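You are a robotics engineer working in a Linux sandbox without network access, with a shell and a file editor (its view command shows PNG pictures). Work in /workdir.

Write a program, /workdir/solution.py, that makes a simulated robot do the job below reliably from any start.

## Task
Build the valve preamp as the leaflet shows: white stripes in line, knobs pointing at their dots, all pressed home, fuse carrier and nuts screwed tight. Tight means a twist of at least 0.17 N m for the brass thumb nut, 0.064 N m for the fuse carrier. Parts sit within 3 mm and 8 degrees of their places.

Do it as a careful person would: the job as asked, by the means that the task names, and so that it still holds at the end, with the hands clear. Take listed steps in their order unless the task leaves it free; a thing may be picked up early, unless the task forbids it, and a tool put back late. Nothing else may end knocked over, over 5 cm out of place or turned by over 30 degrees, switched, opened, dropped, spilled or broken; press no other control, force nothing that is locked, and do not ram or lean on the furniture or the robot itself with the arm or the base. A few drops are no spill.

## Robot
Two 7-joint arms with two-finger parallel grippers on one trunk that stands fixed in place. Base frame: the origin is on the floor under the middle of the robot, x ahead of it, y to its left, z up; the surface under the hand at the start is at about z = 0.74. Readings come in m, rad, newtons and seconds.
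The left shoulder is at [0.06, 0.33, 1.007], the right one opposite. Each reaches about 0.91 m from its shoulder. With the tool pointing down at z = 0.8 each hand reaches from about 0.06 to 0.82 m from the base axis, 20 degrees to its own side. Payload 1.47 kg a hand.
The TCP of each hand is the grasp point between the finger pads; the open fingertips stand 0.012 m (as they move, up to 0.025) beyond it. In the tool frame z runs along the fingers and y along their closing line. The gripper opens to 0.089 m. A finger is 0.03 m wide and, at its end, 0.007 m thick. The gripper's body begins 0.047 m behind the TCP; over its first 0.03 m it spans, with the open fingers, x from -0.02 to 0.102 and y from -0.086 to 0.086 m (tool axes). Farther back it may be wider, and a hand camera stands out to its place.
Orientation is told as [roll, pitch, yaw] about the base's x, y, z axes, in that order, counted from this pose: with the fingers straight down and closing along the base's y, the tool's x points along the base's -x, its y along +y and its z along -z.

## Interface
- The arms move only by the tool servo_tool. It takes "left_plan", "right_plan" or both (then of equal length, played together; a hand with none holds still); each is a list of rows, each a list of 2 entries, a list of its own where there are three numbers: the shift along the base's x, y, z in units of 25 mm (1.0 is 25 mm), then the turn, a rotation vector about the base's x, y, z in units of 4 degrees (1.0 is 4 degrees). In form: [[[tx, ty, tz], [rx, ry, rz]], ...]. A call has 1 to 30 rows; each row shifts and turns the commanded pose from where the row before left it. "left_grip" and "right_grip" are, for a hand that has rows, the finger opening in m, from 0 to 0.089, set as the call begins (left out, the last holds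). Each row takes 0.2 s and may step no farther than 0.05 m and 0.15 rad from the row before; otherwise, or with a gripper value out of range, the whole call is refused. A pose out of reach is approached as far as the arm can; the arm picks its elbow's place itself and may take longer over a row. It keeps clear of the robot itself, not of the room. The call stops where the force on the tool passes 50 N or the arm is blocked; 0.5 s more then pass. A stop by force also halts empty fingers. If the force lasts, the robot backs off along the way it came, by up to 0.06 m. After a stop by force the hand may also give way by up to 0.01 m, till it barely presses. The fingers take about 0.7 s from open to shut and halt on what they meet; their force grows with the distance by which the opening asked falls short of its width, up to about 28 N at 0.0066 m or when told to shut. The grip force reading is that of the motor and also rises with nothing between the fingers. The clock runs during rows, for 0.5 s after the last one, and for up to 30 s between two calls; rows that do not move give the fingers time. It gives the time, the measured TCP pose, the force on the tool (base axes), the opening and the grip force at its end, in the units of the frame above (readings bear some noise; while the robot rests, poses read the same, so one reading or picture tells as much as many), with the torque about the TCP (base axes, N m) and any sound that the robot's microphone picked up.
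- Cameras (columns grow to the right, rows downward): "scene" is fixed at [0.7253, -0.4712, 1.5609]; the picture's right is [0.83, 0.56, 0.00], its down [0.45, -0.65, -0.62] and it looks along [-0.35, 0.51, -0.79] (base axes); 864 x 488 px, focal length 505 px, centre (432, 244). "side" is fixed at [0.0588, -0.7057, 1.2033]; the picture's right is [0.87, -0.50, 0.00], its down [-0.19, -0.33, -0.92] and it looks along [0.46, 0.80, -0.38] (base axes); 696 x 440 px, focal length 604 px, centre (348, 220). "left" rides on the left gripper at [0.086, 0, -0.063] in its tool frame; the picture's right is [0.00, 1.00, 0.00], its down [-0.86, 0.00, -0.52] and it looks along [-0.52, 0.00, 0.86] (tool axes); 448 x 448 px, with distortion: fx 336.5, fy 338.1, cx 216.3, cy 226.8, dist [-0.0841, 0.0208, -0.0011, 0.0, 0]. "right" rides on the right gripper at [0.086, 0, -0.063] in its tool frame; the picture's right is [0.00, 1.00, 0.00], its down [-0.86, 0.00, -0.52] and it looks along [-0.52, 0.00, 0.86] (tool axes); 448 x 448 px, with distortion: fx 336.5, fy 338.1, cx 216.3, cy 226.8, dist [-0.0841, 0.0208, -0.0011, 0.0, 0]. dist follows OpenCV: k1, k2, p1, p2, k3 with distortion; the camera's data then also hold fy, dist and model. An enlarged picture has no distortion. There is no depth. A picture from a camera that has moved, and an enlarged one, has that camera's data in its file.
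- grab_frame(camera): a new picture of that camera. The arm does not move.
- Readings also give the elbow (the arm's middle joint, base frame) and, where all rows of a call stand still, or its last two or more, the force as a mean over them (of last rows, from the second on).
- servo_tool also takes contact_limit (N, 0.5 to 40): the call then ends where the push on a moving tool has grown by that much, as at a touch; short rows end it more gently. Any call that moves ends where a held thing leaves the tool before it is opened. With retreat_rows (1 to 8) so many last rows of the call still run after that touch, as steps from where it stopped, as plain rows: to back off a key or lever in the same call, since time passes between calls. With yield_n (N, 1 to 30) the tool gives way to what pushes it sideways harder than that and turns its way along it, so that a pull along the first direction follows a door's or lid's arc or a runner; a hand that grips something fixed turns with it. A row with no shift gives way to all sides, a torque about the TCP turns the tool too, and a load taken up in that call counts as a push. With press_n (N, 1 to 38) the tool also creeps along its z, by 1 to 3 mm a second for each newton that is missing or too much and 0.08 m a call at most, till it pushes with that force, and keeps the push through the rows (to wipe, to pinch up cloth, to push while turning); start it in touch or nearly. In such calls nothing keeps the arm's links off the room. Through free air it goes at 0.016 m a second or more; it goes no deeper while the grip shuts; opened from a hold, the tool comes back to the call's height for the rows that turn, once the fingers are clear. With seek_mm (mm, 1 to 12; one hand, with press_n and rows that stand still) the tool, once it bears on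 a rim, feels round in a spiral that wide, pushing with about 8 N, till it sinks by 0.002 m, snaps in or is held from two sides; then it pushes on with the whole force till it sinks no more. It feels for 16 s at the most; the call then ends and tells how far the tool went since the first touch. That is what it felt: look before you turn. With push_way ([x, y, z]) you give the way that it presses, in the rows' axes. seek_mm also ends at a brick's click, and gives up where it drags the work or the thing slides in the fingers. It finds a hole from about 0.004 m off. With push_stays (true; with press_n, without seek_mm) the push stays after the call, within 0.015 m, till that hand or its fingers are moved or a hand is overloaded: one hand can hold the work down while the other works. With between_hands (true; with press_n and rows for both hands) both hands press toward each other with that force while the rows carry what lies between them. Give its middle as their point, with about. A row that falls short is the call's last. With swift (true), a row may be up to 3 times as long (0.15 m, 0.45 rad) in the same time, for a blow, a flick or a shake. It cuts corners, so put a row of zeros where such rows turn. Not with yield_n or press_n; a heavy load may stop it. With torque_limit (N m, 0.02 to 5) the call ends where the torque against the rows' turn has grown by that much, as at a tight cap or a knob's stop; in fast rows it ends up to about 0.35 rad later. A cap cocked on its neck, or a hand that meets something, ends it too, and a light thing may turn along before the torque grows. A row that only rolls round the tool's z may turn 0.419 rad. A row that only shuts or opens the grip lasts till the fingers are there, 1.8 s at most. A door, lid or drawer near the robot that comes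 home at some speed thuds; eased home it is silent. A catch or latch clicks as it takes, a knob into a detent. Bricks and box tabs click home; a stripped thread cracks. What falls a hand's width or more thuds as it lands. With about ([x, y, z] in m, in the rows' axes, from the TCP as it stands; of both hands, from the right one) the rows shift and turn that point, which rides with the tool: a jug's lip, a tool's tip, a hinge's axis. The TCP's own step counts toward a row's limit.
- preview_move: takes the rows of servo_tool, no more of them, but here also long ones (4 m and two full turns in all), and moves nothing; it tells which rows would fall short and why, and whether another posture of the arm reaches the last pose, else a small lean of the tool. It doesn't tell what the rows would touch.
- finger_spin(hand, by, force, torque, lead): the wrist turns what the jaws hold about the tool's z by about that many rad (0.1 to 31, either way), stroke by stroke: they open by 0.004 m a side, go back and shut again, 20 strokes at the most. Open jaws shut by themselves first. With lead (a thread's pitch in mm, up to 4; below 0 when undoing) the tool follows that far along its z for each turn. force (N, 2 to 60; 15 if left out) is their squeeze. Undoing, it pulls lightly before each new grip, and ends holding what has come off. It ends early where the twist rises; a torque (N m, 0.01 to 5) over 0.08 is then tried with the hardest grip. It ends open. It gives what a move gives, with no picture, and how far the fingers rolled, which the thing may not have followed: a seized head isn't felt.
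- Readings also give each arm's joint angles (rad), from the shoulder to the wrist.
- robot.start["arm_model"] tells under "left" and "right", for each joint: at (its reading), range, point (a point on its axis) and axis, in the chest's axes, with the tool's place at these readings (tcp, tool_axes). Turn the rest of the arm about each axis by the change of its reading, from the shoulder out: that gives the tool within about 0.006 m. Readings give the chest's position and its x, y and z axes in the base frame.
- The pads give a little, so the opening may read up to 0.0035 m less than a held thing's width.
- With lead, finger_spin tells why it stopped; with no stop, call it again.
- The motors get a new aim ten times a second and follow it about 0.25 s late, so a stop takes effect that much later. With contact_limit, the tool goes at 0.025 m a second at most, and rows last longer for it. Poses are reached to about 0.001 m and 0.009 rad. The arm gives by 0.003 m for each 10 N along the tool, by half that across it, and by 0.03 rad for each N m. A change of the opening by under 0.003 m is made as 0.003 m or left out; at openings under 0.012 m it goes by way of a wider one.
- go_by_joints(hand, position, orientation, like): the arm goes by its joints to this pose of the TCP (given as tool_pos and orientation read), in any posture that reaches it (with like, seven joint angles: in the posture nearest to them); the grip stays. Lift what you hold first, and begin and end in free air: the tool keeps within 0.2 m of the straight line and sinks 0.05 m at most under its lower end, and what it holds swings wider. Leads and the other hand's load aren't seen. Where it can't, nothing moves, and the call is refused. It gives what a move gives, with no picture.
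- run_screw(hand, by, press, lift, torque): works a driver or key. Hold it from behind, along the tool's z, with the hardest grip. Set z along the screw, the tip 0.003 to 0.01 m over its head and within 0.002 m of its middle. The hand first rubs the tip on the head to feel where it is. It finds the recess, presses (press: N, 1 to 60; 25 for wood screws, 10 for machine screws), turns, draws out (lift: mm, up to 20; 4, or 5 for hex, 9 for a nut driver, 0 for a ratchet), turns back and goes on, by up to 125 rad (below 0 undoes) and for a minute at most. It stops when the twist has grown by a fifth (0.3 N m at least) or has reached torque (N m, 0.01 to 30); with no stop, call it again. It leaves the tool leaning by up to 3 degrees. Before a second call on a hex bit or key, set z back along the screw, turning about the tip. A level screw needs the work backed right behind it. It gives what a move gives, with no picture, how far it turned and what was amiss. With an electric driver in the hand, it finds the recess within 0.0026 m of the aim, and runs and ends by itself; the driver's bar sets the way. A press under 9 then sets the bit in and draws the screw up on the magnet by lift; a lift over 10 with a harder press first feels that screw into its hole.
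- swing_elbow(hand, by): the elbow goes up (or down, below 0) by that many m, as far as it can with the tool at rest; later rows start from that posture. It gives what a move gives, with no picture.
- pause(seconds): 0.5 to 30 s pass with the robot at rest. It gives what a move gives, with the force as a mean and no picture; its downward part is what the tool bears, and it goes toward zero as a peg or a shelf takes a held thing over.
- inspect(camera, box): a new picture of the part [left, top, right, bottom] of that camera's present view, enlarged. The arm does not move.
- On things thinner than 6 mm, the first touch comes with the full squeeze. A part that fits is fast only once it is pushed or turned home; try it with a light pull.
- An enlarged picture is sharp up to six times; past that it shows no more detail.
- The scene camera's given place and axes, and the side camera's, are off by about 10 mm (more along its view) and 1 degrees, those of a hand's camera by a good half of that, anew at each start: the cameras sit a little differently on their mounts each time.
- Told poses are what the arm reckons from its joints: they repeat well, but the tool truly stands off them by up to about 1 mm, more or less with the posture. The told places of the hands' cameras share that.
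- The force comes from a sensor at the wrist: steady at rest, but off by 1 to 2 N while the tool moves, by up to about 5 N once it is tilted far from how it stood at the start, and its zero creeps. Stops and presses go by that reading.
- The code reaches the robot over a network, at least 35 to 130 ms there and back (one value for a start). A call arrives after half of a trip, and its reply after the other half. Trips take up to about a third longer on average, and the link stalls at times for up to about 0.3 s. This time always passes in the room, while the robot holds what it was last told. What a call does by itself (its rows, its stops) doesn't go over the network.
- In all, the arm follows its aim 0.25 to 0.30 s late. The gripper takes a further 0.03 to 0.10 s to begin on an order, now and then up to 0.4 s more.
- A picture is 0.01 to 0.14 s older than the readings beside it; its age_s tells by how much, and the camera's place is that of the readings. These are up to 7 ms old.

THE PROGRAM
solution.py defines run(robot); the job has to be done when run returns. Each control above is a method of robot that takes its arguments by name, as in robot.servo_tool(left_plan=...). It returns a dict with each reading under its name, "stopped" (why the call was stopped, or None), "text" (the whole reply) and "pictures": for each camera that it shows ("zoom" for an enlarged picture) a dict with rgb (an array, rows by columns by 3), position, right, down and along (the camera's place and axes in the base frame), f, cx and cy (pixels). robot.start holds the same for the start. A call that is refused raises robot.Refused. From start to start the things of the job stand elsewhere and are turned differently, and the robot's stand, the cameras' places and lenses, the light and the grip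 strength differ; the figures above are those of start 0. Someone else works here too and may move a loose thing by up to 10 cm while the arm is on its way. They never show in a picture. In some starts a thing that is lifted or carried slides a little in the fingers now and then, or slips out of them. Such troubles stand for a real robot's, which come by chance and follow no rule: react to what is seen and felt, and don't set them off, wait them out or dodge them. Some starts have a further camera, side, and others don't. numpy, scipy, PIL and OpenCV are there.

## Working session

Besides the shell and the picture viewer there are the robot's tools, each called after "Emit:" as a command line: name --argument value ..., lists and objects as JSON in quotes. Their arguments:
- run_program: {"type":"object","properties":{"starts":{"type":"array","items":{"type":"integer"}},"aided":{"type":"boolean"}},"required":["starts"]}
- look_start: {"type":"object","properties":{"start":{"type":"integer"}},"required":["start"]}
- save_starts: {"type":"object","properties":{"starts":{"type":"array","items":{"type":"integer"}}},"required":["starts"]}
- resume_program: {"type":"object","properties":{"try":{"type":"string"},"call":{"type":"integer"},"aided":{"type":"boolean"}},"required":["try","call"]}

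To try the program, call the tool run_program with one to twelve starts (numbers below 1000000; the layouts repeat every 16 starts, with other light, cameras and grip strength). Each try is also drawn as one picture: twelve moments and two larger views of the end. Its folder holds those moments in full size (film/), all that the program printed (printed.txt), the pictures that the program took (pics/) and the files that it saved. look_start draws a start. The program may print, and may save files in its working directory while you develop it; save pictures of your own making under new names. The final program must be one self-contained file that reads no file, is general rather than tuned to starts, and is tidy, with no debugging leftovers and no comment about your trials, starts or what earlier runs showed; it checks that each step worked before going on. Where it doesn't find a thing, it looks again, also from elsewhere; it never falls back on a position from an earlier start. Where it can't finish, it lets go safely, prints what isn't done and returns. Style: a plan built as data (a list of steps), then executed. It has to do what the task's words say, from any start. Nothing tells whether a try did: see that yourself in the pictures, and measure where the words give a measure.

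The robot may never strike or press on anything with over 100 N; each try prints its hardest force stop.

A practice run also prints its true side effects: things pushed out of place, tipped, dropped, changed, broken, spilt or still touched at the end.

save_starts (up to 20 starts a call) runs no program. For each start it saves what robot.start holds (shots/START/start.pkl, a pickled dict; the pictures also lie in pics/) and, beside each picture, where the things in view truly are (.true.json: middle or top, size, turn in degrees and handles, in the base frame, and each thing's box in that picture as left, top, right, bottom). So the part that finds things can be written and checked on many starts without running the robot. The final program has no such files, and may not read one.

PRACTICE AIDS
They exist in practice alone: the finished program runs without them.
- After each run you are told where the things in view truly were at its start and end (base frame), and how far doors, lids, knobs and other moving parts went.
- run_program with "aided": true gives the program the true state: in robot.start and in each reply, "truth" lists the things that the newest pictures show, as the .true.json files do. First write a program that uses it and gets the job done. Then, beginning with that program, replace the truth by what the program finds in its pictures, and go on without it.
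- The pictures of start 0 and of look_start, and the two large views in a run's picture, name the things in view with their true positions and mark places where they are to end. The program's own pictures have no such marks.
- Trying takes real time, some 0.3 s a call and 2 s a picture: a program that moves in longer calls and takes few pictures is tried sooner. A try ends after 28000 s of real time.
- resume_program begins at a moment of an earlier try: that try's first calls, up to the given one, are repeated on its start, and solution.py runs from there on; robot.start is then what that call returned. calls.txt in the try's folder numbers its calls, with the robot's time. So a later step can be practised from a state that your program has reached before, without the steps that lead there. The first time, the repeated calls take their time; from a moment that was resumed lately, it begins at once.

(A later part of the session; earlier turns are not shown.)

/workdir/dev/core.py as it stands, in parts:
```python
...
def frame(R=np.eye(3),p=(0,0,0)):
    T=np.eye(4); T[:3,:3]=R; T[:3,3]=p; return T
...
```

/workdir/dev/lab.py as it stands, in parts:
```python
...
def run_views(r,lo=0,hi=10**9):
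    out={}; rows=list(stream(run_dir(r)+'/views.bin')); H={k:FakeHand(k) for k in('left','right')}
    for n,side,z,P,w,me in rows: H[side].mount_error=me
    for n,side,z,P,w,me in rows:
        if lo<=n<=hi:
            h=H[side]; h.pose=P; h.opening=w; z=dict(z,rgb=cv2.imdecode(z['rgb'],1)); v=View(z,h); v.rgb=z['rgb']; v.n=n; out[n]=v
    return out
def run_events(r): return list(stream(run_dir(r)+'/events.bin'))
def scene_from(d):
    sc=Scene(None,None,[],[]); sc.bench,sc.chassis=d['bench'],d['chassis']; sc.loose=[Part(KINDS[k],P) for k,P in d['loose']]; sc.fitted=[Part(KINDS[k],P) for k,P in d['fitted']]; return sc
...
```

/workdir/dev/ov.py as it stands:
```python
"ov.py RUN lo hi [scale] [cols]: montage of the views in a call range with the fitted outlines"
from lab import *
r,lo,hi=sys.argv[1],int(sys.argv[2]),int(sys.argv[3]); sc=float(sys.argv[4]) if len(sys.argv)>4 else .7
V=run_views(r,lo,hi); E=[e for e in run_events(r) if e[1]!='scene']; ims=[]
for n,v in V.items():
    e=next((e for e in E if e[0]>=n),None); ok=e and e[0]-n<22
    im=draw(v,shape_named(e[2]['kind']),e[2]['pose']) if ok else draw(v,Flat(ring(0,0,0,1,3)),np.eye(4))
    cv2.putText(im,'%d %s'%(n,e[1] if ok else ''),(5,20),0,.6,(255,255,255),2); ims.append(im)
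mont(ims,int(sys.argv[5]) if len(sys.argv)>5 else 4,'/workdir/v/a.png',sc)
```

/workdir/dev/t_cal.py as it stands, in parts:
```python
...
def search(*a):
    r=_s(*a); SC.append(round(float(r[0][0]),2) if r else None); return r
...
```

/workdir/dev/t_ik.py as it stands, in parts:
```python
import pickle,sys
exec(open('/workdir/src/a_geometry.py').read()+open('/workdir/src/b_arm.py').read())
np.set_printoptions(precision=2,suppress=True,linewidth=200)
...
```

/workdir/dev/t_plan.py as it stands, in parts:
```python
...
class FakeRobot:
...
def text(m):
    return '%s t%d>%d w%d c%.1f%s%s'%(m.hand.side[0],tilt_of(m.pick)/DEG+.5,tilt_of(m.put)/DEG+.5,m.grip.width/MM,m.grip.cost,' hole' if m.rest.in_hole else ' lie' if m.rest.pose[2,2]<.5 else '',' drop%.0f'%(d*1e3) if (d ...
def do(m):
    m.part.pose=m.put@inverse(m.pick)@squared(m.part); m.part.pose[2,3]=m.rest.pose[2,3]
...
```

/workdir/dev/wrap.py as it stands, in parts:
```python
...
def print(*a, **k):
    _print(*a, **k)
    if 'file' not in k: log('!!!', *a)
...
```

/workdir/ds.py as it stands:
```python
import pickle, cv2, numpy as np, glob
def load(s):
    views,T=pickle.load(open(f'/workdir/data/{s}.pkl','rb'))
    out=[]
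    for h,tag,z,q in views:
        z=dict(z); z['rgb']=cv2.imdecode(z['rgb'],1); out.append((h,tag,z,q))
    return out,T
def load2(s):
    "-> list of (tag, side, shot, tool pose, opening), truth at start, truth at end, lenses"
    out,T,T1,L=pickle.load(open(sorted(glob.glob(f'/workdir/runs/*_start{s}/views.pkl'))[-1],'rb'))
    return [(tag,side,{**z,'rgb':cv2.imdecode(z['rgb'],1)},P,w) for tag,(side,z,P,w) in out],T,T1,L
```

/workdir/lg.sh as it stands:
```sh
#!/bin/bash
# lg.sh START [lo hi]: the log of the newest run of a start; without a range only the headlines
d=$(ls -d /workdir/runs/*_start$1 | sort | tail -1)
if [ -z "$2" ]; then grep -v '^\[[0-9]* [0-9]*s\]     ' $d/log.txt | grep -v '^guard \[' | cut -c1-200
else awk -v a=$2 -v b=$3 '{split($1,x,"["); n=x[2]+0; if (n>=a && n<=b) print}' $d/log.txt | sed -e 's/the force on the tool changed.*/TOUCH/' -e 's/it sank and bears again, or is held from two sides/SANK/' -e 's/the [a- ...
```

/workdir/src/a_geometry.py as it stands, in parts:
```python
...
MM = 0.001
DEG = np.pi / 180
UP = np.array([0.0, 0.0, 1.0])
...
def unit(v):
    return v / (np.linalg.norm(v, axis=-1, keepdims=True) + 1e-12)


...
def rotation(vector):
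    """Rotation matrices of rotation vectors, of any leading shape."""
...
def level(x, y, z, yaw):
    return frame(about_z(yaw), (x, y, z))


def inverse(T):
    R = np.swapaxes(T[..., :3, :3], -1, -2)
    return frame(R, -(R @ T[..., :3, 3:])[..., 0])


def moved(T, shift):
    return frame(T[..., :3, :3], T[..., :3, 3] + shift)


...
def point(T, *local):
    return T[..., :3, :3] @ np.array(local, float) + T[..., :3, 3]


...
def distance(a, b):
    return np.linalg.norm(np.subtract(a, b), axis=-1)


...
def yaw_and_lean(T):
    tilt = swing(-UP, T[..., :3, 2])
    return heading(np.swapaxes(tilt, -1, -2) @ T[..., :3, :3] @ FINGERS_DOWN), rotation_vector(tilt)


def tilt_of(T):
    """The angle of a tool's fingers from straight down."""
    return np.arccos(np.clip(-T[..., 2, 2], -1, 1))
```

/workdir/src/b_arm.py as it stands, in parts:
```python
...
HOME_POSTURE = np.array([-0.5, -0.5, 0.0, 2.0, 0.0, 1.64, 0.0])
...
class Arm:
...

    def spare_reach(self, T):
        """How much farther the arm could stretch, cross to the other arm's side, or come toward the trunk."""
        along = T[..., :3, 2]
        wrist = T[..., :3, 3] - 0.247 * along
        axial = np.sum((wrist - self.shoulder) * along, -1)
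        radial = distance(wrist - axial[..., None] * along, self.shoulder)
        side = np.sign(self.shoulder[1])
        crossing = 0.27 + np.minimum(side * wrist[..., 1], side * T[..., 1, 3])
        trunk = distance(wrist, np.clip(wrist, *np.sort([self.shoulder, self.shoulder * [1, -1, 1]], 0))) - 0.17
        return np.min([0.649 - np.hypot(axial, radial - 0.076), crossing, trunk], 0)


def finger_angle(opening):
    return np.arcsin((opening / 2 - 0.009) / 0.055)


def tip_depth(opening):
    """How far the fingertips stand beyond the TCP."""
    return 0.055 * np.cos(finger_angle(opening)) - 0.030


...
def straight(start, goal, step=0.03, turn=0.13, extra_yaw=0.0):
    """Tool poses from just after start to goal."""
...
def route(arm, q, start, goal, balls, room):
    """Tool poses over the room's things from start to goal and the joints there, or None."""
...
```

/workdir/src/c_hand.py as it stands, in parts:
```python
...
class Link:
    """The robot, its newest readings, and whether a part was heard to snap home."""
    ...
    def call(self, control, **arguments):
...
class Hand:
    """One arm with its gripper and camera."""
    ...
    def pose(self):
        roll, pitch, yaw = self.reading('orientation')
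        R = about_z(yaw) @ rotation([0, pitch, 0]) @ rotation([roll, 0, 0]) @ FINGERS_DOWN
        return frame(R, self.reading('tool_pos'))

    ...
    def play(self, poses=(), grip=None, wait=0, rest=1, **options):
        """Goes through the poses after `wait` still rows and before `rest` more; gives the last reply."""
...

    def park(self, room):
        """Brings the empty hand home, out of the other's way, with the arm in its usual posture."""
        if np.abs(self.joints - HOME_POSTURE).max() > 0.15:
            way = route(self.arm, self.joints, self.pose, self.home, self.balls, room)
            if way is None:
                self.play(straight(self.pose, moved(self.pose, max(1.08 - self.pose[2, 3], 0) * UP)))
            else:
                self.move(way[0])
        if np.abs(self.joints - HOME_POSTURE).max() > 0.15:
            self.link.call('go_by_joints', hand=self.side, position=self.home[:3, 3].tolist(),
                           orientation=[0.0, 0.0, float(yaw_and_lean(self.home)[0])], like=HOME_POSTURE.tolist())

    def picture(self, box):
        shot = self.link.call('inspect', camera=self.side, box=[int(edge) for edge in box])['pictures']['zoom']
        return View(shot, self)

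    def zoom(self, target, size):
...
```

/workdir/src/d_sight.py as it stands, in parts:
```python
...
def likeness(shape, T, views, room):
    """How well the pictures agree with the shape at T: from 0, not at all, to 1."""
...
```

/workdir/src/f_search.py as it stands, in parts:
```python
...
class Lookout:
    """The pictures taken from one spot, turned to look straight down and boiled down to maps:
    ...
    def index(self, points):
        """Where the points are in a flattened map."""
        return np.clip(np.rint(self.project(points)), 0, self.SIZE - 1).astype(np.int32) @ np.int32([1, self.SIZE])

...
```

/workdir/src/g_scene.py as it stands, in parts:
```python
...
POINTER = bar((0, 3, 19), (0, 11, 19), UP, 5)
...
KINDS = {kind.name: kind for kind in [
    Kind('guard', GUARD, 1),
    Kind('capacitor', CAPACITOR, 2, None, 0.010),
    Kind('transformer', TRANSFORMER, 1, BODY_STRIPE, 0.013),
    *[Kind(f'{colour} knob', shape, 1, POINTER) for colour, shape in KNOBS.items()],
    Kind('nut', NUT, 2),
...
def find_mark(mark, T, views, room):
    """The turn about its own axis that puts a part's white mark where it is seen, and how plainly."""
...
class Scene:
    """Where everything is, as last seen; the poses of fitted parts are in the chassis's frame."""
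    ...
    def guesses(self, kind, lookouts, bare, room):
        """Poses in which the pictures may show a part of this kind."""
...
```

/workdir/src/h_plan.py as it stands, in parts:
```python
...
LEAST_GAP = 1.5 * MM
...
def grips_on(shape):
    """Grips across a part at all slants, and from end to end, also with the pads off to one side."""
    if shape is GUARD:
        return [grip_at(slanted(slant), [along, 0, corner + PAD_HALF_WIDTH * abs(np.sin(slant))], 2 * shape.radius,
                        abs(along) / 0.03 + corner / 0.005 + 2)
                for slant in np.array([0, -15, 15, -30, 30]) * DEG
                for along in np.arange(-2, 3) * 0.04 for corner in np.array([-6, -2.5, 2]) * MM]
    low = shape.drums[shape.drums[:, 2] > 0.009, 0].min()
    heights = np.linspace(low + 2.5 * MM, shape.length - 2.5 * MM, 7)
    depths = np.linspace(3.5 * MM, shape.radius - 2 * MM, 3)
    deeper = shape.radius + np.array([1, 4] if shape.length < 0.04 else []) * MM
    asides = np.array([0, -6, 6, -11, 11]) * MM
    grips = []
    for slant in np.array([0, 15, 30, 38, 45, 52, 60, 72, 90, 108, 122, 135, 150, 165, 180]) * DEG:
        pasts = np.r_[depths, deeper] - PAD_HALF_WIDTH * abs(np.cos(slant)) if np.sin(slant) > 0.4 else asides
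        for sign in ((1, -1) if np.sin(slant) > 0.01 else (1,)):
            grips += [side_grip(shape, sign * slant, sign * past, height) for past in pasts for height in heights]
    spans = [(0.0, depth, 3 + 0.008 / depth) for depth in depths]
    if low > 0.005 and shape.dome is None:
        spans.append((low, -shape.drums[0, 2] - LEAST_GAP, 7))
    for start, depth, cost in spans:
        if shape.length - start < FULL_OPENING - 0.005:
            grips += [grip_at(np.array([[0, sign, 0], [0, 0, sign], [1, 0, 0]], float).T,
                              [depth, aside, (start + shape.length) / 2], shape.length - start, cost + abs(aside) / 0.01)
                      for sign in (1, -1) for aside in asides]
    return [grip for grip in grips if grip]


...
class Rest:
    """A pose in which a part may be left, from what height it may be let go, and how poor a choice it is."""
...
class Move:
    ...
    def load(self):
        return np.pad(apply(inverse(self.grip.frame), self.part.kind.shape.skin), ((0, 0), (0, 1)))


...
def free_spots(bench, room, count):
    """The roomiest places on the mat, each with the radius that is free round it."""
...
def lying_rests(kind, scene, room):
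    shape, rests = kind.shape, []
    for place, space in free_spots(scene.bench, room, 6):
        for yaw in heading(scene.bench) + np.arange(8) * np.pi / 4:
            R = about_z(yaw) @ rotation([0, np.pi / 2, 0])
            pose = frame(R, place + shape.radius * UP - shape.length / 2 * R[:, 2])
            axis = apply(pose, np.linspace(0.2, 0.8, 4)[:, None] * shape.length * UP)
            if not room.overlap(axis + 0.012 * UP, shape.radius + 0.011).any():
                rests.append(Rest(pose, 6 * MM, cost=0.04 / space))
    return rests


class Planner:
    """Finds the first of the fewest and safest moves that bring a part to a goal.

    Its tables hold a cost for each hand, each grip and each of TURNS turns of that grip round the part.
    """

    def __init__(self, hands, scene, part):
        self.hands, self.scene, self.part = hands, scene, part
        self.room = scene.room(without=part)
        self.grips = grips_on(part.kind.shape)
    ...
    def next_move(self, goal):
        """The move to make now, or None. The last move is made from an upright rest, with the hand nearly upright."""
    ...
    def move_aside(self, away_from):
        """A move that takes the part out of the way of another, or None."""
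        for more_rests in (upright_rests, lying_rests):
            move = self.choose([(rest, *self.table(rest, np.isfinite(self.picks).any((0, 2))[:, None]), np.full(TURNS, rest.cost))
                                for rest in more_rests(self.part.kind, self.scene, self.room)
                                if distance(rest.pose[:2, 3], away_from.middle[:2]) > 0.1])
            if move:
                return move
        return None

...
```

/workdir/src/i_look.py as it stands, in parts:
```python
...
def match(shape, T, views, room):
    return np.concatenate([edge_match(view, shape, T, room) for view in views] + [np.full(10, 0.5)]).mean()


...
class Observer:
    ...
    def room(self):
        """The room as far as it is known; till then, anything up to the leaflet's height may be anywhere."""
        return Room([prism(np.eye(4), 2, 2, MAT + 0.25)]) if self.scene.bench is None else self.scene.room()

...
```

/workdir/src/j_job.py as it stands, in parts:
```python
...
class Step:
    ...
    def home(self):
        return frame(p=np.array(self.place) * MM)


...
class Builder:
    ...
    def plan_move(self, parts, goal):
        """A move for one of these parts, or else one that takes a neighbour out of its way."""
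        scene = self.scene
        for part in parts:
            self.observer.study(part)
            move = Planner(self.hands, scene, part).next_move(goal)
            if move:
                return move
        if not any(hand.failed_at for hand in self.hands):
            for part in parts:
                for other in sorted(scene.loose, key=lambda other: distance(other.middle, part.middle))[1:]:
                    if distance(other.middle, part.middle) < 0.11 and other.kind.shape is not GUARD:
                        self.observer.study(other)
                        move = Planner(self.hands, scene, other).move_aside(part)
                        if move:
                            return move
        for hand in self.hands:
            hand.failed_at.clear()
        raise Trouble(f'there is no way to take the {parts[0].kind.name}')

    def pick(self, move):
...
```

```bash
cd /workdir; python - <<'P'
import re
rows={}
rest=[]
for l in open('runs/036_start10/prev.txt'):
    m=re.match(r'(-?\d+) (-?[\d.]+) ([\d.]+) \| (.*)',l)
    if not m: rest.append(l); continue
    k=re.search(r'\(row (\d+): ([^;]*)',m[4])
    rows.setdefault((int(m[1]),float(m[2])),[]).append('z%s x%.0f %s'%(m[3],420-12.5*(int(k[1])-2),k[2].replace("the arm would meet the robot's body","BODY")[:22]) if k else 'z%s free'%m[3])
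for k,v in rows.items(): print(k,' | '.join(v))
print(''.join(l[:260] for l in rest if not any(k in l for k in('left_','chest','torque','finger_force'))))
P
```

```text
(0, -0.42) z0.8 x232 joint 4, 7 at its end  | z0.87 x145 BODY | z0.94 x145 BODY | z1.01 x132 BODY
(0, -0.33) z0.8 x308 BODY | z0.87 x232 BODY | z0.94 x232 BODY | z1.01 x158 BODY
(0, -0.25) z0.8 x308 BODY | z0.87 x232 BODY | z0.94 x258 BODY | z1.01 x158 BODY
(-45, -0.42) z0.8 x208 BODY | z0.87 x208 BODY | z0.94 x220 BODY | z1.01 x108 BODY
(-45, -0.33) z0.8 x220 joint 2, 4 at its end  | z0.87 x182 BODY | z0.94 x195 BODY | z1.01 x182 BODY
(-45, -0.25) z0.8 x208 joint 2, 4 at its end  | z0.87 x195 BODY | z0.94 x195 BODY | z1.01 x158 BODY
(-45, -0.12) z0.8 free | z0.87 free | z0.94 free | z1.01 free
(45, -0.42) z0.8 x208 joint 4 at its end (1  | z0.87 x195 BODY | z0.94 x195 BODY | z1.01 x158 BODY
(45, -0.33) z0.8 x232 joint 4, 7 at its end  | z0.87 x182 BODY | z0.94 x195 BODY | z1.01 x182 BODY
(45, -0.25) z0.8 x245 BODY | z0.87 x208 BODY | z0.94 x208 BODY | z1.01 x108 BODY
(45, -0.12) z0.8 x170 BODY | z0.87 free | z0.94 x95 BODY | z1.01 free
(-90, -0.42) z0.8 x208 joint 4 at its end (1  | z0.87 x145 BODY | z0.94 x158 BODY | z1.01 free
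(-90, -0.33) z0.8 x232 joint 4 at its end (1  | z0.87 x220 BODY | z0.94 x220 BODY | z1.01 x195 BODY
(-90, -0.25) z0.8 x220 joint 4 at its end (1  | z0.87 x158 BODY | z0.94 x158 BODY | z1.01 x120 BODY
(-90, -0.12) z0.8 free | z0.87 free | z0.94 free | z1.01 free
(90, -0.42) z0.8 x195 joint 2, 4 at its end  | z0.87 x145 BODY | z0.94 x145 BODY | z1.01 free
(90, -0.33) z0.8 x232 joint 4 at its end (1  | z0.87 x220 BODY | z0.94 x220 BODY | z1.01 x195 BODY
(90, -0.25) z0.8 x208 joint 2, 4 at its end  | z0.87 x158 BODY | z0.94 x158 BODY | z1.01 x120 BODY
(90, -0.12) z0.8 free | z0.87 free | z0.94 free | z1.01 free
(-150, -0.42) z0.8 x208 joint 4 at its end (1  | z0.87 x182 BODY | z0.94 x182 BODY | z1.01 x145 BODY
(-150, -0.33) z0.8 x232 joint 4 at its end (1  | z0.87 x195 BODY | z0.94 x195 BODY | z1.01 x170 BODY
(-150, -0.25) z0.8 x208 joint 2, 4 at its end  | z0.87 x182 BODY | z0.94 x158 BODY | z1.01 x120 BODY
(-150, -0.12) z0.8 free | z0.87 free | z0.94 free | z1.01 free
0 -0.12 the right hand has no way there
time_s: 129.2
right_tool_pos: [0.2392, -0.2489, 0.8967]
right_orientation: [-0.189, 0.009, 0.063]
right_contact_force: [-0.2, 0.0, 0.3]
right_grip_width: 0.0888
right_joint angles: [-0.229, -1.218, 0.789, 2.899, 0.55, 1.382, 3.06]
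right_elbow: [-0.1871, -0.2339, 1.1432]
right hand out of reach, approached as far as the arm can: row 4 (row 4: the arm would meet the robot's body; short by 0.025 m and 0.0 rad)
right joints allow a turn about the tool's z of: [0.0, -6.283]
time_s: 130.0
right_tool_pos: [0.2394, -0.2488, 0.8969]
right_orientation: [-0.189, 0.01, 0.063]
right_contact_force: [0.0, -0.2, 0.3]
right_grip_width: 0.0888
right_joint angles: [-0.23, -1.216, 0.789, 2.899, 0.55, 1.382, 3.058]
right_elbow: [-0.1871, -0.2339, 1.1432]
right hand out of reach, approached as far as the arm can: row 1 (row 1: the arm would meet the robot's body; short by 0.025 m and 0.0 rad)
right joints allow a turn about the tool's z of: [0.0, -6.283]
time_s: 131.4
right_tool_pos: [0.2994, -0.2481, 0.8969]
right_orientation: [-0.19, 0.01, 0.063]
right_contact_force: [0.0, -0.2, 0.2]
right_grip_width: 0.0888
right_joint angles: [-0.59, -1.117, 0.984, 2.752, 0.684, 1.307, 2.862]
right_elbow: [-0.124, -0.1541, 1.162]
right joints allow a turn about the tool's z of: [0.349, -6.283]
```

```bash
cd /workdir; grep -- "-0.12 " runs/036_start10/prev.txt | cut -c1-300 | head -12; python - <<'P'
import pickle,numpy as np
s=pickle.load(open('/workdir/shots/10/start.pkl','rb'))
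m=s['arm_model']['right']; print(np.round(m['point'],3),np.round(m['axis'],2),np.round(m['range'],2))
P
```

```text
0 -0.12 the right hand has no way there
-45 -0.12 0.8 | every row is in reach
-45 -0.12 0.87 | every row is in reach
-45 -0.12 0.94 | every row is in reach
-45 -0.12 1.01 | every row is in reach
45 -0.12 0.8 | right hand would fall short: row 22, 23, 24, 25, 26, 27, 28, 29 (row 22: the arm would meet the robot's body; short by 0.009 m and 0.0 rad; another posture of the arm reaches the last pose)
45 -0.12 0.87 | every row is in reach
45 -0.12 0.94 | right hand would fall short: row 28 (row 28: the arm would meet the robot's body; short by 0.011 m and 0.0 rad; another posture of the arm reaches the last pose)
45 -0.12 1.01 | every row is in reach
-90 -0.12 0.8 | every row is in reach
-90 -0.12 0.87 | every row is in reach
-90 -0.12 0.94 | every row is in reach
[[ 0.06  -0.33   0.   ]
 [ 0.06  -0.33   0.   ]
 [ 0.04  -0.204  0.264]
 [ 0.084 -0.228  0.278]
 [ 0.376 -0.423  0.273]
 [ 0.376 -0.423  0.273]
 [ 0.435 -0.47   0.176]] [[ 0.    0.    1.  ]
 [ 0.99  0.16  0.  ]
 [-0.07  0.43  0.9 ]
 [ 0.52  0.79 -0.33]
 [ 0.77 -0.6  -0.22]
 [ 0.62  0.79 -0.  ]
 [-0.   -0.   -1.  ]] [[-3.05  3.05]
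 [-2.02  2.06]
 [-3.05  3.05]
 [-0.05  3.16]
 [-3.05  3.05]
 [-1.66  3.11]
 [-3.05  3.05]]
```

View /workdir/runs/036_start10/film.png

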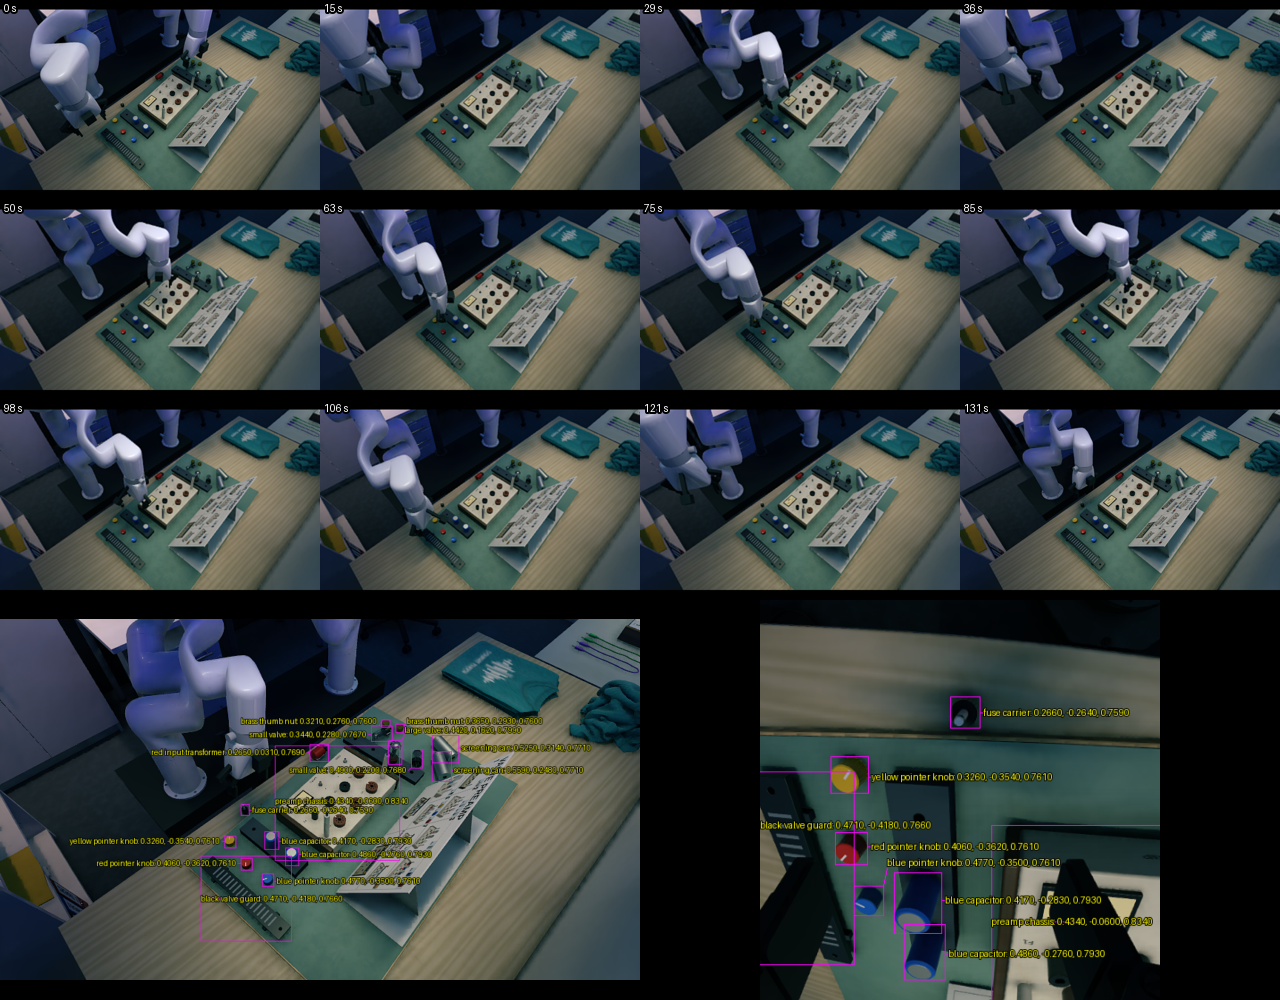

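```bash
cd /workdir; python - <<'P'
import re
p='src/b_arm.py'; s=open(p).read()
old=s[s.index('    def spare_reach'):s.index('def finger_angle')]
new='''    def spare_reach(self, T):
        """How much farther the arm could stretch, cross to the other arm's side, or come toward the arms' bases."""
        along = T[..., :3, 2]
        wrist, camera = T[..., :3, 3] - 0.247 * along, point(T, 0.09, 0, -0.08)
        axial = np.sum((wrist - self.shoulder) * along, -1)
        radial = distance(wrist - axial[..., None] * along, self.shoulder)
        side = np.sign(self.shoulder[1])
        crossing = 0.27 + np.minimum(side * wrist[..., 1], side * T[..., 1, 3])
        bases = [distance(np.abs(place[..., :2]), np.abs(self.shoulder[:2])) - 0.165 for place in (wrist, camera)]
        return np.min([0.649 - np.hypot(axial, radial - 0.076), crossing, wrist[..., 0] - 0.13, *bases], 0)


'''
open(p,'w').write(s.replace(old,new))
p='src/c_hand.py'; s=open(p).read()
old=s[s.index('    def park'):s.index('    def picture')]
new='''    def park(self, room):
        """Brings the empty hand home, out of the other's way, with the arm in its usual posture."""
        if np.abs(self.joints - HOME_POSTURE).max() < 0.15:
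            return
        way = route(self.arm, self.joints, self.pose, self.home, self.balls, room)
        if way:
            self.play(way[0])
        for outward in (0, 0.05, 0):
            if self.pose[2, 3] < 1.07:
                shift = outward * unit((self.pose[:3, 3] - self.arm.shoulder) * [1, 1, 0])
                self.play(straight(self.pose, moved(self.pose, shift if outward else (1.08 - self.pose[2, 3]) * UP)))
        if np.abs(self.joints - HOME_POSTURE).max() > 0.15:
            self.link.call('go_by_joints', hand=self.side, position=self.home[:3, 3].tolist(),
                           orientation=[0.0, 0.0, float(yaw_and_lean(self.home)[0])], like=HOME_POSTURE.tolist())

'''
open(p,'w').write(s.replace(old,new))
P
cat dev/t_plan.py
```

```text
from t_find import *
class FakeRobot:
    def __init__(s,n): s.start=pickle.load(open(f'/workdir/shots/{n}/start.pkl','rb'))
STEPS=[('V1','small valve',-70,58,51),('V2','small valve',0,58,51),('V3','large valve',70,58,51),('can1','can',-70,58,50),('can2','can',0,58,50),
 ('C1','capacitor',-25,0,52),('C2','capacitor',40,0,52),('T1','transformer',-90,0,51),('F1','fuse carrier',100,0,56),('gain','red knob',-100,-58,53),('tone','blue knob',-45,-58,53),('level','yellow knob',10,-58,53),('guard','guard',0,58,146),('n1','nut',-122,58,160),('n2','nut',122,58,160)]
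def scene_of(s):
    f=f'/workdir/data/scene{s}.pkl'
    if not os.path.exists(f):
        sc,L,V,T=setup(s); sc.find_parts(L); pickle.dump((sc.bench,sc.chassis,[(p.kind.name,p.pose) for p in sc.loose]),open(f,'wb'))
    sc=Scene(None,None,[],[]); sc.bench,sc.chassis,l=pickle.load(open(f,'rb')); sc.loose=[Part(KINDS[n],P) for n,P in l]; return sc
def text(m):
    return '%s t%d>%d w%d c%.1f%s%s'%(m.hand.side[0],tilt_of(m.pick)/DEG+.5,tilt_of(m.put)/DEG+.5,m.grip.width/MM,m.grip.cost,' hole' if m.rest.in_hole else ' lie' if m.rest.pose[2,2]<.5 else '',' drop%.0f'%(d*1e3) if (d:=(m.put@inverse(m.grip.frame))[2,3]-m.rest.pose[2,3])>1e-4 else '')
def do(m):
    m.part.pose=m.put@inverse(m.pick)@squared(m.part); m.part.pose[2,3]=m.rest.pose[2,3]
if __name__=='__main__':
  rng=np.random.default_rng(0)
  for s in [int(a) for a in sys.argv[1:]]:
    sc=scene_of(s); link=Link(FakeRobot(s)); hands=[Hand(link,x) for x in('left','right')]; print('start',s,len(sc.loose))
    for name,kind,x,y,z in STEPS:
        kind=KINDS[kind]; G=sc.chassis@level(x*MM,y*MM,z*MM,0); goal=Rest(G); o=[]
        part=sorted([p for p in sc.loose if p.kind is kind],key=lambda p:not p.upright)[0]; t=time.time()
        for i in range(6):
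            if kind.mark is not None and part.upright: part.pose=level(*part.pose[:3,3],rng.uniform(0,6.28)) if not part.marked else part.pose; part.marked=True
            P=Planner(hands,sc,part); m=P.next_move(goal)
            if m is None:
                for q in sorted([q for q in sc.loose if q is not part and q.kind.shape is not GUARD and distance(q.middle,part.middle)<.1],key=lambda q:distance(q.middle,part.middle)):
                    m=Planner(hands,sc,q).move_aside(part)
                    if m: o.append('aside '+q.kind.name); break
            if m is None: o.append('NO PLAN (picks %d)'%np.isfinite(P.picks).sum()); break
            o.append(text(m)); do(m)
            if m.rest is goal: break
        sc.loose.remove(part); sc.fitted.append(Part(kind,level(x*MM,y*MM,z*MM,0)))
        if len(o)>1 or 'NO' in o[0] or ' t0>0' not in o[0]: print('  ',name,' | '.join(o),'%.0fs'%(time.time()-t),flush=True)
```

```bash
cd /workdir/dev; export OMP_NUM_THREADS=1 OPENBLAS_NUM_THREADS=1; cat > t_x.py <<'E'
from t_plan import *
sc=scene_from(pickle.load(open('/workdir/runs/034_start10/saves.pkl','rb'))['fuse carrier F1'][1])
link=Link(FakeRobot(10)); hands=[Hand(link,x) for x in('left','right')]
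part=[p for p in sc.loose if p.kind.name=='fuse carrier'][0]; print(part.pose)
goal=Rest(sc.chassis@level(.1,0,.056,0))
for i in range(4):
    t=time.time(); P=Planner(hands,sc,part); h,g,k=np.nonzero(np.isfinite(P.picks))
    print('picks',len(h),np.unique(np.round(tilt_of((P.start@P.frames)[g,k])/DEG),return_counts=True))
    m=P.next_move(goal); print(m and text(m),time.time()-t)
    if not m: break
    print(m.pick[:3,3],m.put[:3,3]); do(m)
    if m.rest is goal: break
E
python t_x.py
```

```text
[[-0.98  0.21 -0.    0.27]
 [ 0.21  0.98 -0.   -0.26]
 [ 0.   -0.   -1.    0.78]
 [ 0.    0.    0.    1.  ]]
picks 70 (array([ 0., 15.]), array([45, 25]))
None 3.174400568008423
```

```bash
cd /workdir/dev; export OMP_NUM_THREADS=1 OPENBLAS_NUM_THREADS=1; sed -i 's/np.array(\[1, 4\] if shape.length < 0.04 else \[\]) \* MM/np.array([1, 4, 7] if shape.length < 0.04 else []) * MM/; s/rests.append(Rest(pose, 6 \* MM, cost=0.04 \/ space))/rests.append(Rest(pose, 9 * MM, cost=0.04 \/ space))/' ../src/h_plan.py; python t_x.py
```

```text
[[-0.98  0.21 -0.    0.27]
 [ 0.21  0.98 -0.   -0.26]
 [ 0.   -0.   -1.    0.78]
 [ 0.    0.    0.    1.  ]]
picks 72 (array([ 0., 15., 30.]), array([45, 25,  2]))
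None 3.706259250640869
```

```bash
cd /workdir/dev; export OMP_NUM_THREADS=1 OPENBLAS_NUM_THREADS=1; cat >> t_x.py <<'E'
P=Planner(hands,sc,part); T=P.start@P.frames; tl=tilt_of(T)[:,0]/DEG
print(P.start[:3,3], point(inverse(sc.bench),*P.start[:3,3]))
for g in np.flatnonzero((tl>25)&(tl<61)):
    gr=P.grips[g]; tips=point(gr.frame,0,0,tip_depth(gr.width))*1e3
    lift=P.room.lift(T[g],gr.balls,LEAST_GAP); reach=hands[1].arm.spare_reach(T[g])
    if lift.min()<.004: print('tilt %.0f tips'%tl[g],tips,'cost %.1f'%gr.cost,'lift',np.round(lift[::2]*1e3).astype(int),'reach',np.round(reach[::2]*100).astype(int))
E
python t_x.py | tail -30
```

```text
tilt 58 tips [ 2.02  0.   25.43] cost 4.0 lift [ 2  2 14 14 48 73 21 14 14  5  2  2] reach [ -9  -3   5   7   8   9   9   7   5   3  -5 -15]
tilt 58 tips [ 5.02  0.   23.5 ] cost 2.6 lift [ 0  0 12 12 45 70 19 12 12 12  0  0] reach [ -9  -3   5   7   8   9   8   7   5   3  -5 -15]
tilt 58 tips [ 5.02  0.   25.43] cost 2.2 lift [ 2  2 14 14 47 72 21 14 14 14  2  2] reach [ -9  -3   5   7   8   9   8   7   5   3  -5 -15]
tilt 58 tips [ 8.02  0.   23.5 ] cost 1.8 lift [ 0  0 12 12 45 69 19 13 13 12  0  0] reach [ -8  -3   5   7   8   8   8   7   5   4  -5 -16]
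tilt 58 tips [ 8.02  0.   25.43] cost 1.6 lift [ 2  2 14 14 47 71 21 15 14 14  2  2] reach [ -8  -3   5   7   8   8   8   7   5   4  -5 -16]
tilt 45 tips [-0.81  0.   29.3 ] cost 3.4 lift [ 4  4  8 16 24 28 16 16 16  4  4  4] reach [ -6  -1   5   6   6   6   6   6   5   4  -6 -14]
tilt 45 tips [ 2.19  0.   27.37] cost 2.9 lift [ 2  2 14 14 22 26  9 14 14  6  2  2] reach [ -6  -1   5   5   6   6   6   5   5   4  -6 -14]
tilt 45 tips [ 2.19  0.   29.3 ] cost 2.3 lift [ 4  4 15 16 24 28 11 16 16  7  4  4] reach [ -6  -1   5   5   6   6   6   5   5   4  -6 -14]
tilt 45 tips [ 5.19  0.   23.5 ] cost 3.2 lift [ 0  0 10 10 18 22  2 10 10  9  0  0] reach [ -6   0   5   5   5   6   5   5   5   4  -6 -14]
tilt 45 tips [ 5.19  0.   25.43] cost 2.6 lift [ 0  0 12 12 20 24  4 12 12 11  0  0] reach [ -6   0   5   5   5   6   5   5   5   4  -6 -14]
tilt 45 tips [ 5.19  0.   27.37] cost 2.1 lift [ 2  2 14 14 22 26  6 14 14 13  2  2] reach [ -6   0   5   5   5   6   5   5   5   4  -6 -14]
tilt 45 tips [ 5.19  0.   29.3 ] cost 1.8 lift [ 4  4 16 16 24 28  8 16 16 15  4  4] reach [ -6   0   5   5   5   6   5   5   5   4  -6 -14]
tilt 45 tips [-5.19  0.   23.5 ] cost 3.2 lift [38 14 14  9  2  2  2  2 10 14 67 67] reach [ 17  14   9   2  -6 -14  -6   0   8  14  17  18]
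tilt 45 tips [-5.19  0.   25.43] cost 2.6 lift [40 16 16 11  4  4  4  4 12 16 69 69] reach [ 17  14   9   2  -6 -14  -6   0   8  14  17  18]
tilt 30 tips [-6.36  0.   31.23] cost 3.7 lift [ 3  3  5 14 15 15 15 15 14  3  3  3] reach [-5  2  5  4  3  3  3  4  5  3 -5 -9]
tilt 30 tips [-3.36  0.   29.3 ] cost 3.6 lift [ 1  1  5 12 13 13 13 13 12  2  1  1] reach [-5  2  5  4  3  3  3  4  5  3 -5 -9]
tilt 30 tips [-3.36  0.   31.23] cost 2.6 lift [ 3  3  7 14 15 15 15 15 14  4  3  3] reach [-5  2  5  4  3  3  3  4  5  3 -5 -9]
tilt 30 tips [-0.36  0.   29.3 ] cost 2.8 lift [ 1  1  6 12 12 12 12 12 12  4  1  1] reach [-5  2  5  4  3  3  3  4  5  2 -5 -9]
tilt 30 tips [-0.36  0.   31.23] cost 2.2 lift [ 3  3  8 14 14 14 14 14 14  5  3  3] reach [-5  2  5  4  3  3  3  4  5  2 -5 -9]
tilt 30 tips [ 2.64  0.   27.37] cost 2.8 lift [ 0  0 10 11 11  2  7 11 11  4  0  0] reach [-5  2  5  4  3  2  3  4  5  2 -4 -8]
tilt 30 tips [ 2.64  0.   29.3 ] cost 2.2 lift [ 1  1 12 12 12  4  9 12 12  6  1  1] reach [-5  2  5  4  3  2  3  4  5  2 -4 -8]
tilt 30 tips [ 2.64  0.   31.23] cost 1.8 lift [ 3  3 13 14 14  6 11 14 14  8  3  3] reach [-5  2  5  4  3  2  3  4  5  2 -4 -8]
tilt 30 tips [ 6.36  0.   31.23] cost 3.7 lift [15 15 14  3  3  3  3  3  5 14 40 39] reach [18 14  9  2 -5 -9 -5  2  9 14 18 19]
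tilt 30 tips [ 3.36  0.   29.3 ] cost 3.6 lift [13 13 12  2  1  1  1  1  5 12 37 37] reach [17 14  9  2 -5 -9 -5  2  9 14 17 18]
tilt 30 tips [ 3.36  0.   31.23] cost 2.6 lift [15 15 14  4  3  3  3  3  7 14 39 39] reach [17 14  9  2 -5 -9 -5  2  9 14 17 18]
tilt 30 tips [ 0.36  0.   29.3 ] cost 2.8 lift [12 12 12  4  1  1  1  1  6 12 36 37] reach [17 14  9  2 -5 -9 -5  2  9 14 17 18]
tilt 30 tips [ 0.36  0.   31.23] cost 2.2 lift [14 14 14  5  3  3  3  3  8 14 38 39] reach [17 14  9  2 -5 -9 -5  2  9 14 17 18]
tilt 30 tips [-2.64  0.   27.37] cost 2.8 lift [ 7 11 11  4  0  0  0  0 10 11 33 35] reach [17 14  9  2 -4 -8 -5  2  8 13 17 18]
tilt 30 tips [-2.64  0.   29.3 ] cost 2.2 lift [ 9 12 12  6  1  1  1  1 12 12 35 37] reach [17 14  9  2 -4 -8 -5  2  8 13 17 18]
tilt 30 tips [-2.64  0.   31.23] cost 1.8 lift [11 14 14  8  3  3  3  3 13 14 37 38] reach [17 14  9  2 -4 -8 -5  2  8 13 17 18]
```

```bash
cd /workdir/dev; export OMP_NUM_THREADS=1 OPENBLAS_NUM_THREADS=1; python - <<'P'
p='../src/h_plan.py'; s=open(p).read()
s=s.replace('''class Planner:
''','''def upturned_rests(kind, scene, room):
    shape = kind.shape
    return [Rest(frame(rotation([0, np.pi, 0]), place + shape.length * UP), 3 * MM, cost=0.04 / space)
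            for place, space in free_spots(scene.bench, room, 6) if space > 0.03 and shape.dome is None]


class Planner:
''')
s=s.replace('''        """A move that takes the part out of the way of another, or None."""
        for more_rests in (upright_rests, lying_rests):''','''        """A move that takes the part to a roomy spot some way from where this part is, or None."""
        for more_rests in (upright_rests, lying_rests, upturned_rests):''')
s=s.replace("np.array([1, 4, 7] if","np.array([1, 4] if").replace("Rest(pose, 9 * MM, cost=0.04","Rest(pose, 6 * MM, cost=0.04")
open(p,'w').write(s)
p='../src/j_job.py'; s=open(p).read()
s=s.replace("key=lambda other: distance(other.middle, part.middle))[1:]:","key=lambda other: distance(other.middle, part.middle)):")
s=s.replace("or else one that takes a neighbour out of its way.","or else one that gives it room, by moving it or a neighbour.")
open(p,'w').write(s)
P
sed -i 's/    m=P.next_move(goal); print/    m=P.next_move(goal) or P.move_aside(part); print/; s/range(4)/range(5)/' t_x.py; sed -i '/^P=Planner/,$d' t_x.py; python t_x.py;  sed -i 's/np.array(\[1, 4\] if shape.length < 0.04 else \[\]) \* MM/np.array([1, 4, 7] if shape.length < 0.04 else []) * MM/; s/rests.append(Rest(pose, 6 \* MM, cost=0.04 \/ space))/rests.append(Rest(pose, 9 * MM, cost=0.04 \/ space))/' ../src/h_plan.py; python t_x.py
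```

```text
[[-0.98  0.21 -0.    0.27]
 [ 0.21  0.98 -0.   -0.26]
 [ 0.   -0.   -1.    0.78]
 [ 0.    0.    0.    1.  ]]
picks 70 (array([ 0., 15.]), array([45, 25]))
r t15>15 w19 c2.0 lie 3.6982431411743164
[ 0.26 -0.27  0.77] [ 0.58 -0.32  0.78]
picks 1173 (array([ 0., 15.]), array([586, 587]))
r t0>0 w19 c1.6 lie 3.510077953338623
[ 0.57 -0.32  0.78] [0.28 0.08 0.78]
picks 1744 (array([ 0., 15.]), array([892, 852]))
l t0>0 w19 c1.6 lie 4.8857176303863525
[0.28 0.08 0.78] [0.53 0.29 0.78]
picks 1218 (array([ 0., 15.]), array([600, 618]))
l t0>0 w19 c1.6 lie 3.563420057296753
[0.53 0.29 0.78] [0.28 0.22 0.78]
picks 1956 (array([ 0., 15.]), array([1015,  941]))
l t0>0 w19 c1.6 lie 3.5032739639282227
[0.28 0.22 0.78] [0.53 0.29 0.78]
[[-0.98  0.21 -0.    0.27]
 [ 0.21  0.98 -0.   -0.26]
 [ 0.   -0.   -1.    0.78]
 [ 0.    0.    0.    1.  ]]
picks 72 (array([ 0., 15., 30.]), array([45, 25,  2]))
r t15>15 w19 c2.0 lie 5.03121542930603
[ 0.26 -0.27  0.77] [ 0.58 -0.32  0.78]
picks 1226 (array([ 0., 15., 30., 45.]), array([586, 587,  38,  15]))
r t30>60 w19 c2.8 lie drop8 4.701298713684082
[ 0.57 -0.33  0.78] [0.59 0.23 0.78]
picks 91 (array([ 0., 15., 18., 30., 32., 45., 60.]), array([11, 11,  6, 14, 20, 14, 15]))
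l t32>32 w19 c2.4 lie 3.9852793216705322
[0.61 0.23 0.78] [0.28 0.22 0.78]
picks 356 (array([ 0., 15., 18., 30., 32., 38., 45., 52., 60.]), array([124,  51,  72,  48,  10,  16,  25,   8,   2]))
r t30>60 w19 c2.8 hole drop11 2.110971689224243
[0.27 0.21 0.78] [ 0.49 -0.3   0.8 ]
picks 1231 (array([ 0., 15., 30., 38., 45., 52.]), array([525, 576,  36,  34,  30,  30]))
r t0>0 w19 c1.6 0.6887471675872803
[ 0.49 -0.28  0.81] [ 0.44 -0.16  0.86]
```

```bash
cd /workdir/dev; cat t_find.py; cd ..; ./lg.sh 15 | grep -n "survey\|yellow\|^guard\|nut" | cut -c1-230 | head -30; grep -A1 "survey" runs/034_start15/log.txt | grep "^guard" | cut -c1-900 | sed -n '1p;2p;$p'
```

```text
from lab import *
def lookouts_of(vs): return [Lookout(vs[i:i+4]) for i in range(0,len(vs),4)]
import lab
RATED=[]; _ex=lab.examine
def _spy(*a,**k):
    r=_ex(*a,**k); RATED.append(r); return r
lab.examine=_spy
def setup(s,tags=('first','survey')):
    V,T,H,C,_=dataset(s,tags=tags); L=lookouts_of(V['first']+V['survey']); vs=V['first']+V['survey']; sc=Scene(None,None,[],[]); sc.chassis=C
    B0=bench_of(T); t=time.time()
    f=search(BENCH,about_z(np.arange(-110,-70,1)*DEG),grid(C[0,3]+np.arange(-.1,.1,.004),C[1,3]+np.arange(-.1,.1,.004),[MAT+BENCH.middle[2]]),L,None,2)
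    sc.bench=fit(BENCH,f[0][1],vs,[.004,.004,1e-4,1e-4,1e-4,.02],[3,2,1,.7])
    return sc,L,V,T
if __name__=='__main__':
  for s in [int(a) for a in sys.argv[1:]]:
    sc,L,V,T=setup(s); G=gt(s); t=time.time(); sc.find_parts(L); o=[]
    score={id(p):a for a,p in RATED}; used=set()
    for k,P in G.items():
        sh=shape_of(T[k]['name']); c=point(P,0,0,sh.length/2); m=[p for p in sc.loose if p.kind.shape is sh and distance(point(p.pose,0,0,sh.length/2),c)<.012]
        nm=T[k]['name'].split()[-1][:3]
        if not m: o.append(f'MISS {nm}{k}'); continue
        p=m[0]; used.add(id(p)); e=distance(point(p.pose,0,0,sh.length/2),c)*1e3; a=np.degrees(np.arccos(np.clip(p.pose[:3,2]@P[:3,2],-1,1)))
        false=max([x for x,q in RATED if q.kind is p.kind and not any(overlap(q,r) for r in sc.loose)] or [0])
        o.append('%s %d/%d%s'%(nm,100*score[id(p)],100*false,' !%.1fmm %.0fdeg'%(e,a) if e>1.5 or a>3 else ''))
    print('  ',*o,[('FALSE',p.kind.name,p.pose[:3,3],'%.2f'%score[id(p)]) for p in sc.loose if id(p) not in used],'%.0fs'%(time.time()-t))
3:[91 174s] survey chassis (523.6 -74.7 751.9 h-89.5 ax 0.00 0.00 1.00) bench (524.1 -75.1 751.9 h-89.6 ax -0.00 0.00 1.00)
136:[755 1854s] !!! knob LEVEL: the yellow knob is not where it was seen
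137:[819 1957s] survey chassis (524.0 -74.9 752.1 h-89.6 ax 0.00 0.00 1.00) bench (524.1 -75.1 751.9 h-89.6 ax -0.00 0.00 1.00)
138:[833 1997s] !!! knob LEVEL: the yellow knob is not where it was seen
139:[894 2087s] survey chassis (524.1 -74.9 752.1 h-89.6 ax 0.00 0.00 1.00) bench (524.1 -75.1 751.9 h-89.6 ax -0.00 0.00 1.00)
140:[908 2128s] !!! knob LEVEL: the yellow knob is not where it was seen
141:[972 2231s] survey chassis (524.1 -74.9 752.1 h-89.6 ax 0.00 0.00 1.00) bench (524.1 -75.1 751.9 h-89.6 ax -0.00 0.00 1.00)
142:[986 2273s] !!! knob LEVEL: the yellow knob is not where it was seen
143:[1047 2363s] survey chassis (524.0 -74.8 752.1 h-89.6 ax 0.00 0.00 1.00) bench (524.1 -75.1 751.9 h-89.6 ax -0.00 0.00 1.00)
144:[1061 2405s] !!! knob LEVEL: the yellow knob is not where it was seen
145:[1123 2498s] survey chassis (524.0 -74.9 752.1 h-89.6 ax 0.00 0.00 1.00) bench (524.1 -75.1 751.9 h-89.6 ax -0.00 0.00 1.00)
146:[1137 2540s] !!! knob LEVEL: the yellow knob is not where it was seen
147:[1139 2547s] !!! Not done: knob LEVEL, valve guard, left thumb nut, right thumb nut
guard [ 526.5 -434.5  765.8] capacitor [ 555.4 -294.4  792.6] capacitor [ 485.3 -294.9  792.5] transformer [497.1 189.5 769.3] red knob [ 454.9 -353.2  762. ] blue knob [ 555.9 -364.4  762. ] yellow knob [491.  268.5 759.6] nut [361.6 228.1 760.4] nut [ 344.4 -343.   748.5] large valve [552.  145.2 799.4] can [684.2 273.3 770.2] can [726.3 173.4 770.5] small valve [621.9 145.7 791.5] small valve [429.6 198.8 766.6] fuse carrier [ 375.5 -223.7  761.9] 68.6s
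guard [ 526.5 -434.6  765.6] yellow knob [491.2 268.8 759.2] nut [361.7 228.4 759.9] nut [ 344.6 -343.2  749. ] 5.9s
guard [ 526.7 -434.6  765.5] yellow knob [491.  268.6 759.2] nut [361.5 228.2 759.9] nut [ 347.6 -343.2  753.4] 8.3s
```

```bash
cd /workdir/dev; export OMP_NUM_THREADS=1 OPENBLAS_NUM_THREADS=1; cat > t_y.py <<'E'
from lab import *
R='034_start15'; ev=[e for e in run_events(R) if e[1]=='scene']
for lo,hi in ((1,60),(756,819),(834,894)):
    sc=scene_from([e for e in ev if e[0]>=hi][0][2]['scene']); V=[v for v in run_views(R,lo,hi).values() if v.focal<1300]
    spots={}
    for v in V: spots.setdefault(tuple(np.round(v.eye,3)),[]).append(v)
    L=[Lookout(s) for s in spots.values() if len(s)==4]; views=[v for l in L for v in l.views]
    sc.loose=[p for p in sc.loose if p.kind.name not in('nut','yellow knob')]; room=sc.room(); bare=Scene(sc.bench,sc.chassis,[],sc.fitted).room(); print(len(L))
    for k in('yellow knob','nut'):
        kind=KINDS[k]
        for s,p in sorted((examine(kind,pose,views,room) for pose in sc.guesses(kind,L,bare,room)),key=lambda e:-e[0])[:5]:
            print('  ',k,'%.2f'%s,p.middle*1e3,p.pose[:3,2],'like %.2f'%likeness(kind.shape,p.pose,views,room),'mark %.3f'%find_mark(POINTER,p.pose,views,room)[1])
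E
python t_y.py; python ov.py 034_start15 742 755 .5 4
```

```text
7
   yellow knob 0.89 [490.95 268.52 759.64] [0.01 0.   1.  ] like 0.89 mark -0.003
   yellow knob 0.89 [490.93 268.54 759.93] [0.01 0.   1.  ] like 0.89 mark -0.003
   yellow knob 0.85 [361.6  227.99 760.56] [0. 0. 1.] like 0.85 mark -0.004
   yellow knob 0.85 [361.62 227.96 760.26] [0. 0. 1.] like 0.85 mark -0.004
   yellow knob 0.54 [490.04 267.59 761.5 ] [0.5  0.87 0.01] like 0.54 mark 0.003
   nut 0.92 [491.   268.49 759.92] [0.01 0.   1.  ] like 0.92 mark -0.004
   nut 0.91 [491.04 268.59 759.73] [0.01 0.   1.  ] like 0.91 mark -0.004
   nut 0.88 [361.58 228.08 760.39] [0.   0.01 1.  ] like 0.88 mark -0.004
   nut 0.88 [361.62 227.99 760.32] [-0.    0.01  1.  ] like 0.88 mark -0.004
   nut 0.64 [ 344.74 -342.92  748.04] [0. 0. 1.] like 0.68 mark 0.033
10
   yellow knob 0.90 [491.14 268.8  759.57] [0. 0. 1.] like 0.90 mark -0.004
   yellow knob 0.90 [491.14 268.8  759.22] [0. 0. 1.] like 0.90 mark -0.003
   yellow knob 0.84 [361.66 228.37 760.02] [0. 0. 1.] like 0.84 mark -0.003
   yellow knob 0.68 [ 345.72 -343.25  752.05] [ 1.    0.03 -0.02] like 0.68 mark 0.000
   yellow knob 0.64 [ 344.6  -343.02  748.9 ] [-0. -0.  1.] like 0.64 mark 0.012
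   nut 0.92 [491.18 268.7  759.54] [0.01 0.   1.  ] like 0.92 mark -0.003
   nut 0.92 [491.18 268.8  759.35] [0.01 0.   1.  ] like 0.92 mark -0.003
   nut 0.88 [361.72 228.38 759.84] [0. 0. 1.] like 0.88 mark -0.004
   nut 0.87 [361.66 228.41 759.96] [0. 0. 1.] like 0.87 mark -0.004
   nut 0.61 [ 345.02 -343.12  748.9 ] [ 0. -0.  1.] like 0.61 mark 0.006
6
   yellow knob 0.86 [490.83 268.65 759.31] [0. 0. 1.] like 0.86 mark -0.002
   yellow knob 0.85 [490.84 268.68 759.55] [0. 0. 1.] like 0.85 mark -0.002
   yellow knob 0.80 [361.45 228.34 759.93] [0. 0. 1.] like 0.80 mark -0.002
   yellow knob 0.80 [361.43 228.39 760.13] [0. 0. 1.] like 0.80 mark -0.002
   yellow knob 0.72 [ 346.63 -343.22  752.1 ] [-1.   -0.05 -0.03] like 0.72 mark 0.000
   nut 0.88 [491.07 268.83 759.2 ] [0. 0. 1.] like 0.88 mark -0.001
   nut 0.88 [490.9  268.85 759.01] [0. 0. 1.] like 0.88 mark -0.002
   nut 0.83 [361.5  228.49 759.82] [-0.  0.  1.] like 0.83 mark -0.002
   nut 0.83 [361.46 228.55 759.63] [-0.  0.  1.] like 0.83 mark -0.002
   nut 0.63 [ 345.35 -343.14  752.47] [ 0.99  0.03 -0.15] like 0.63 mark 0.001
```

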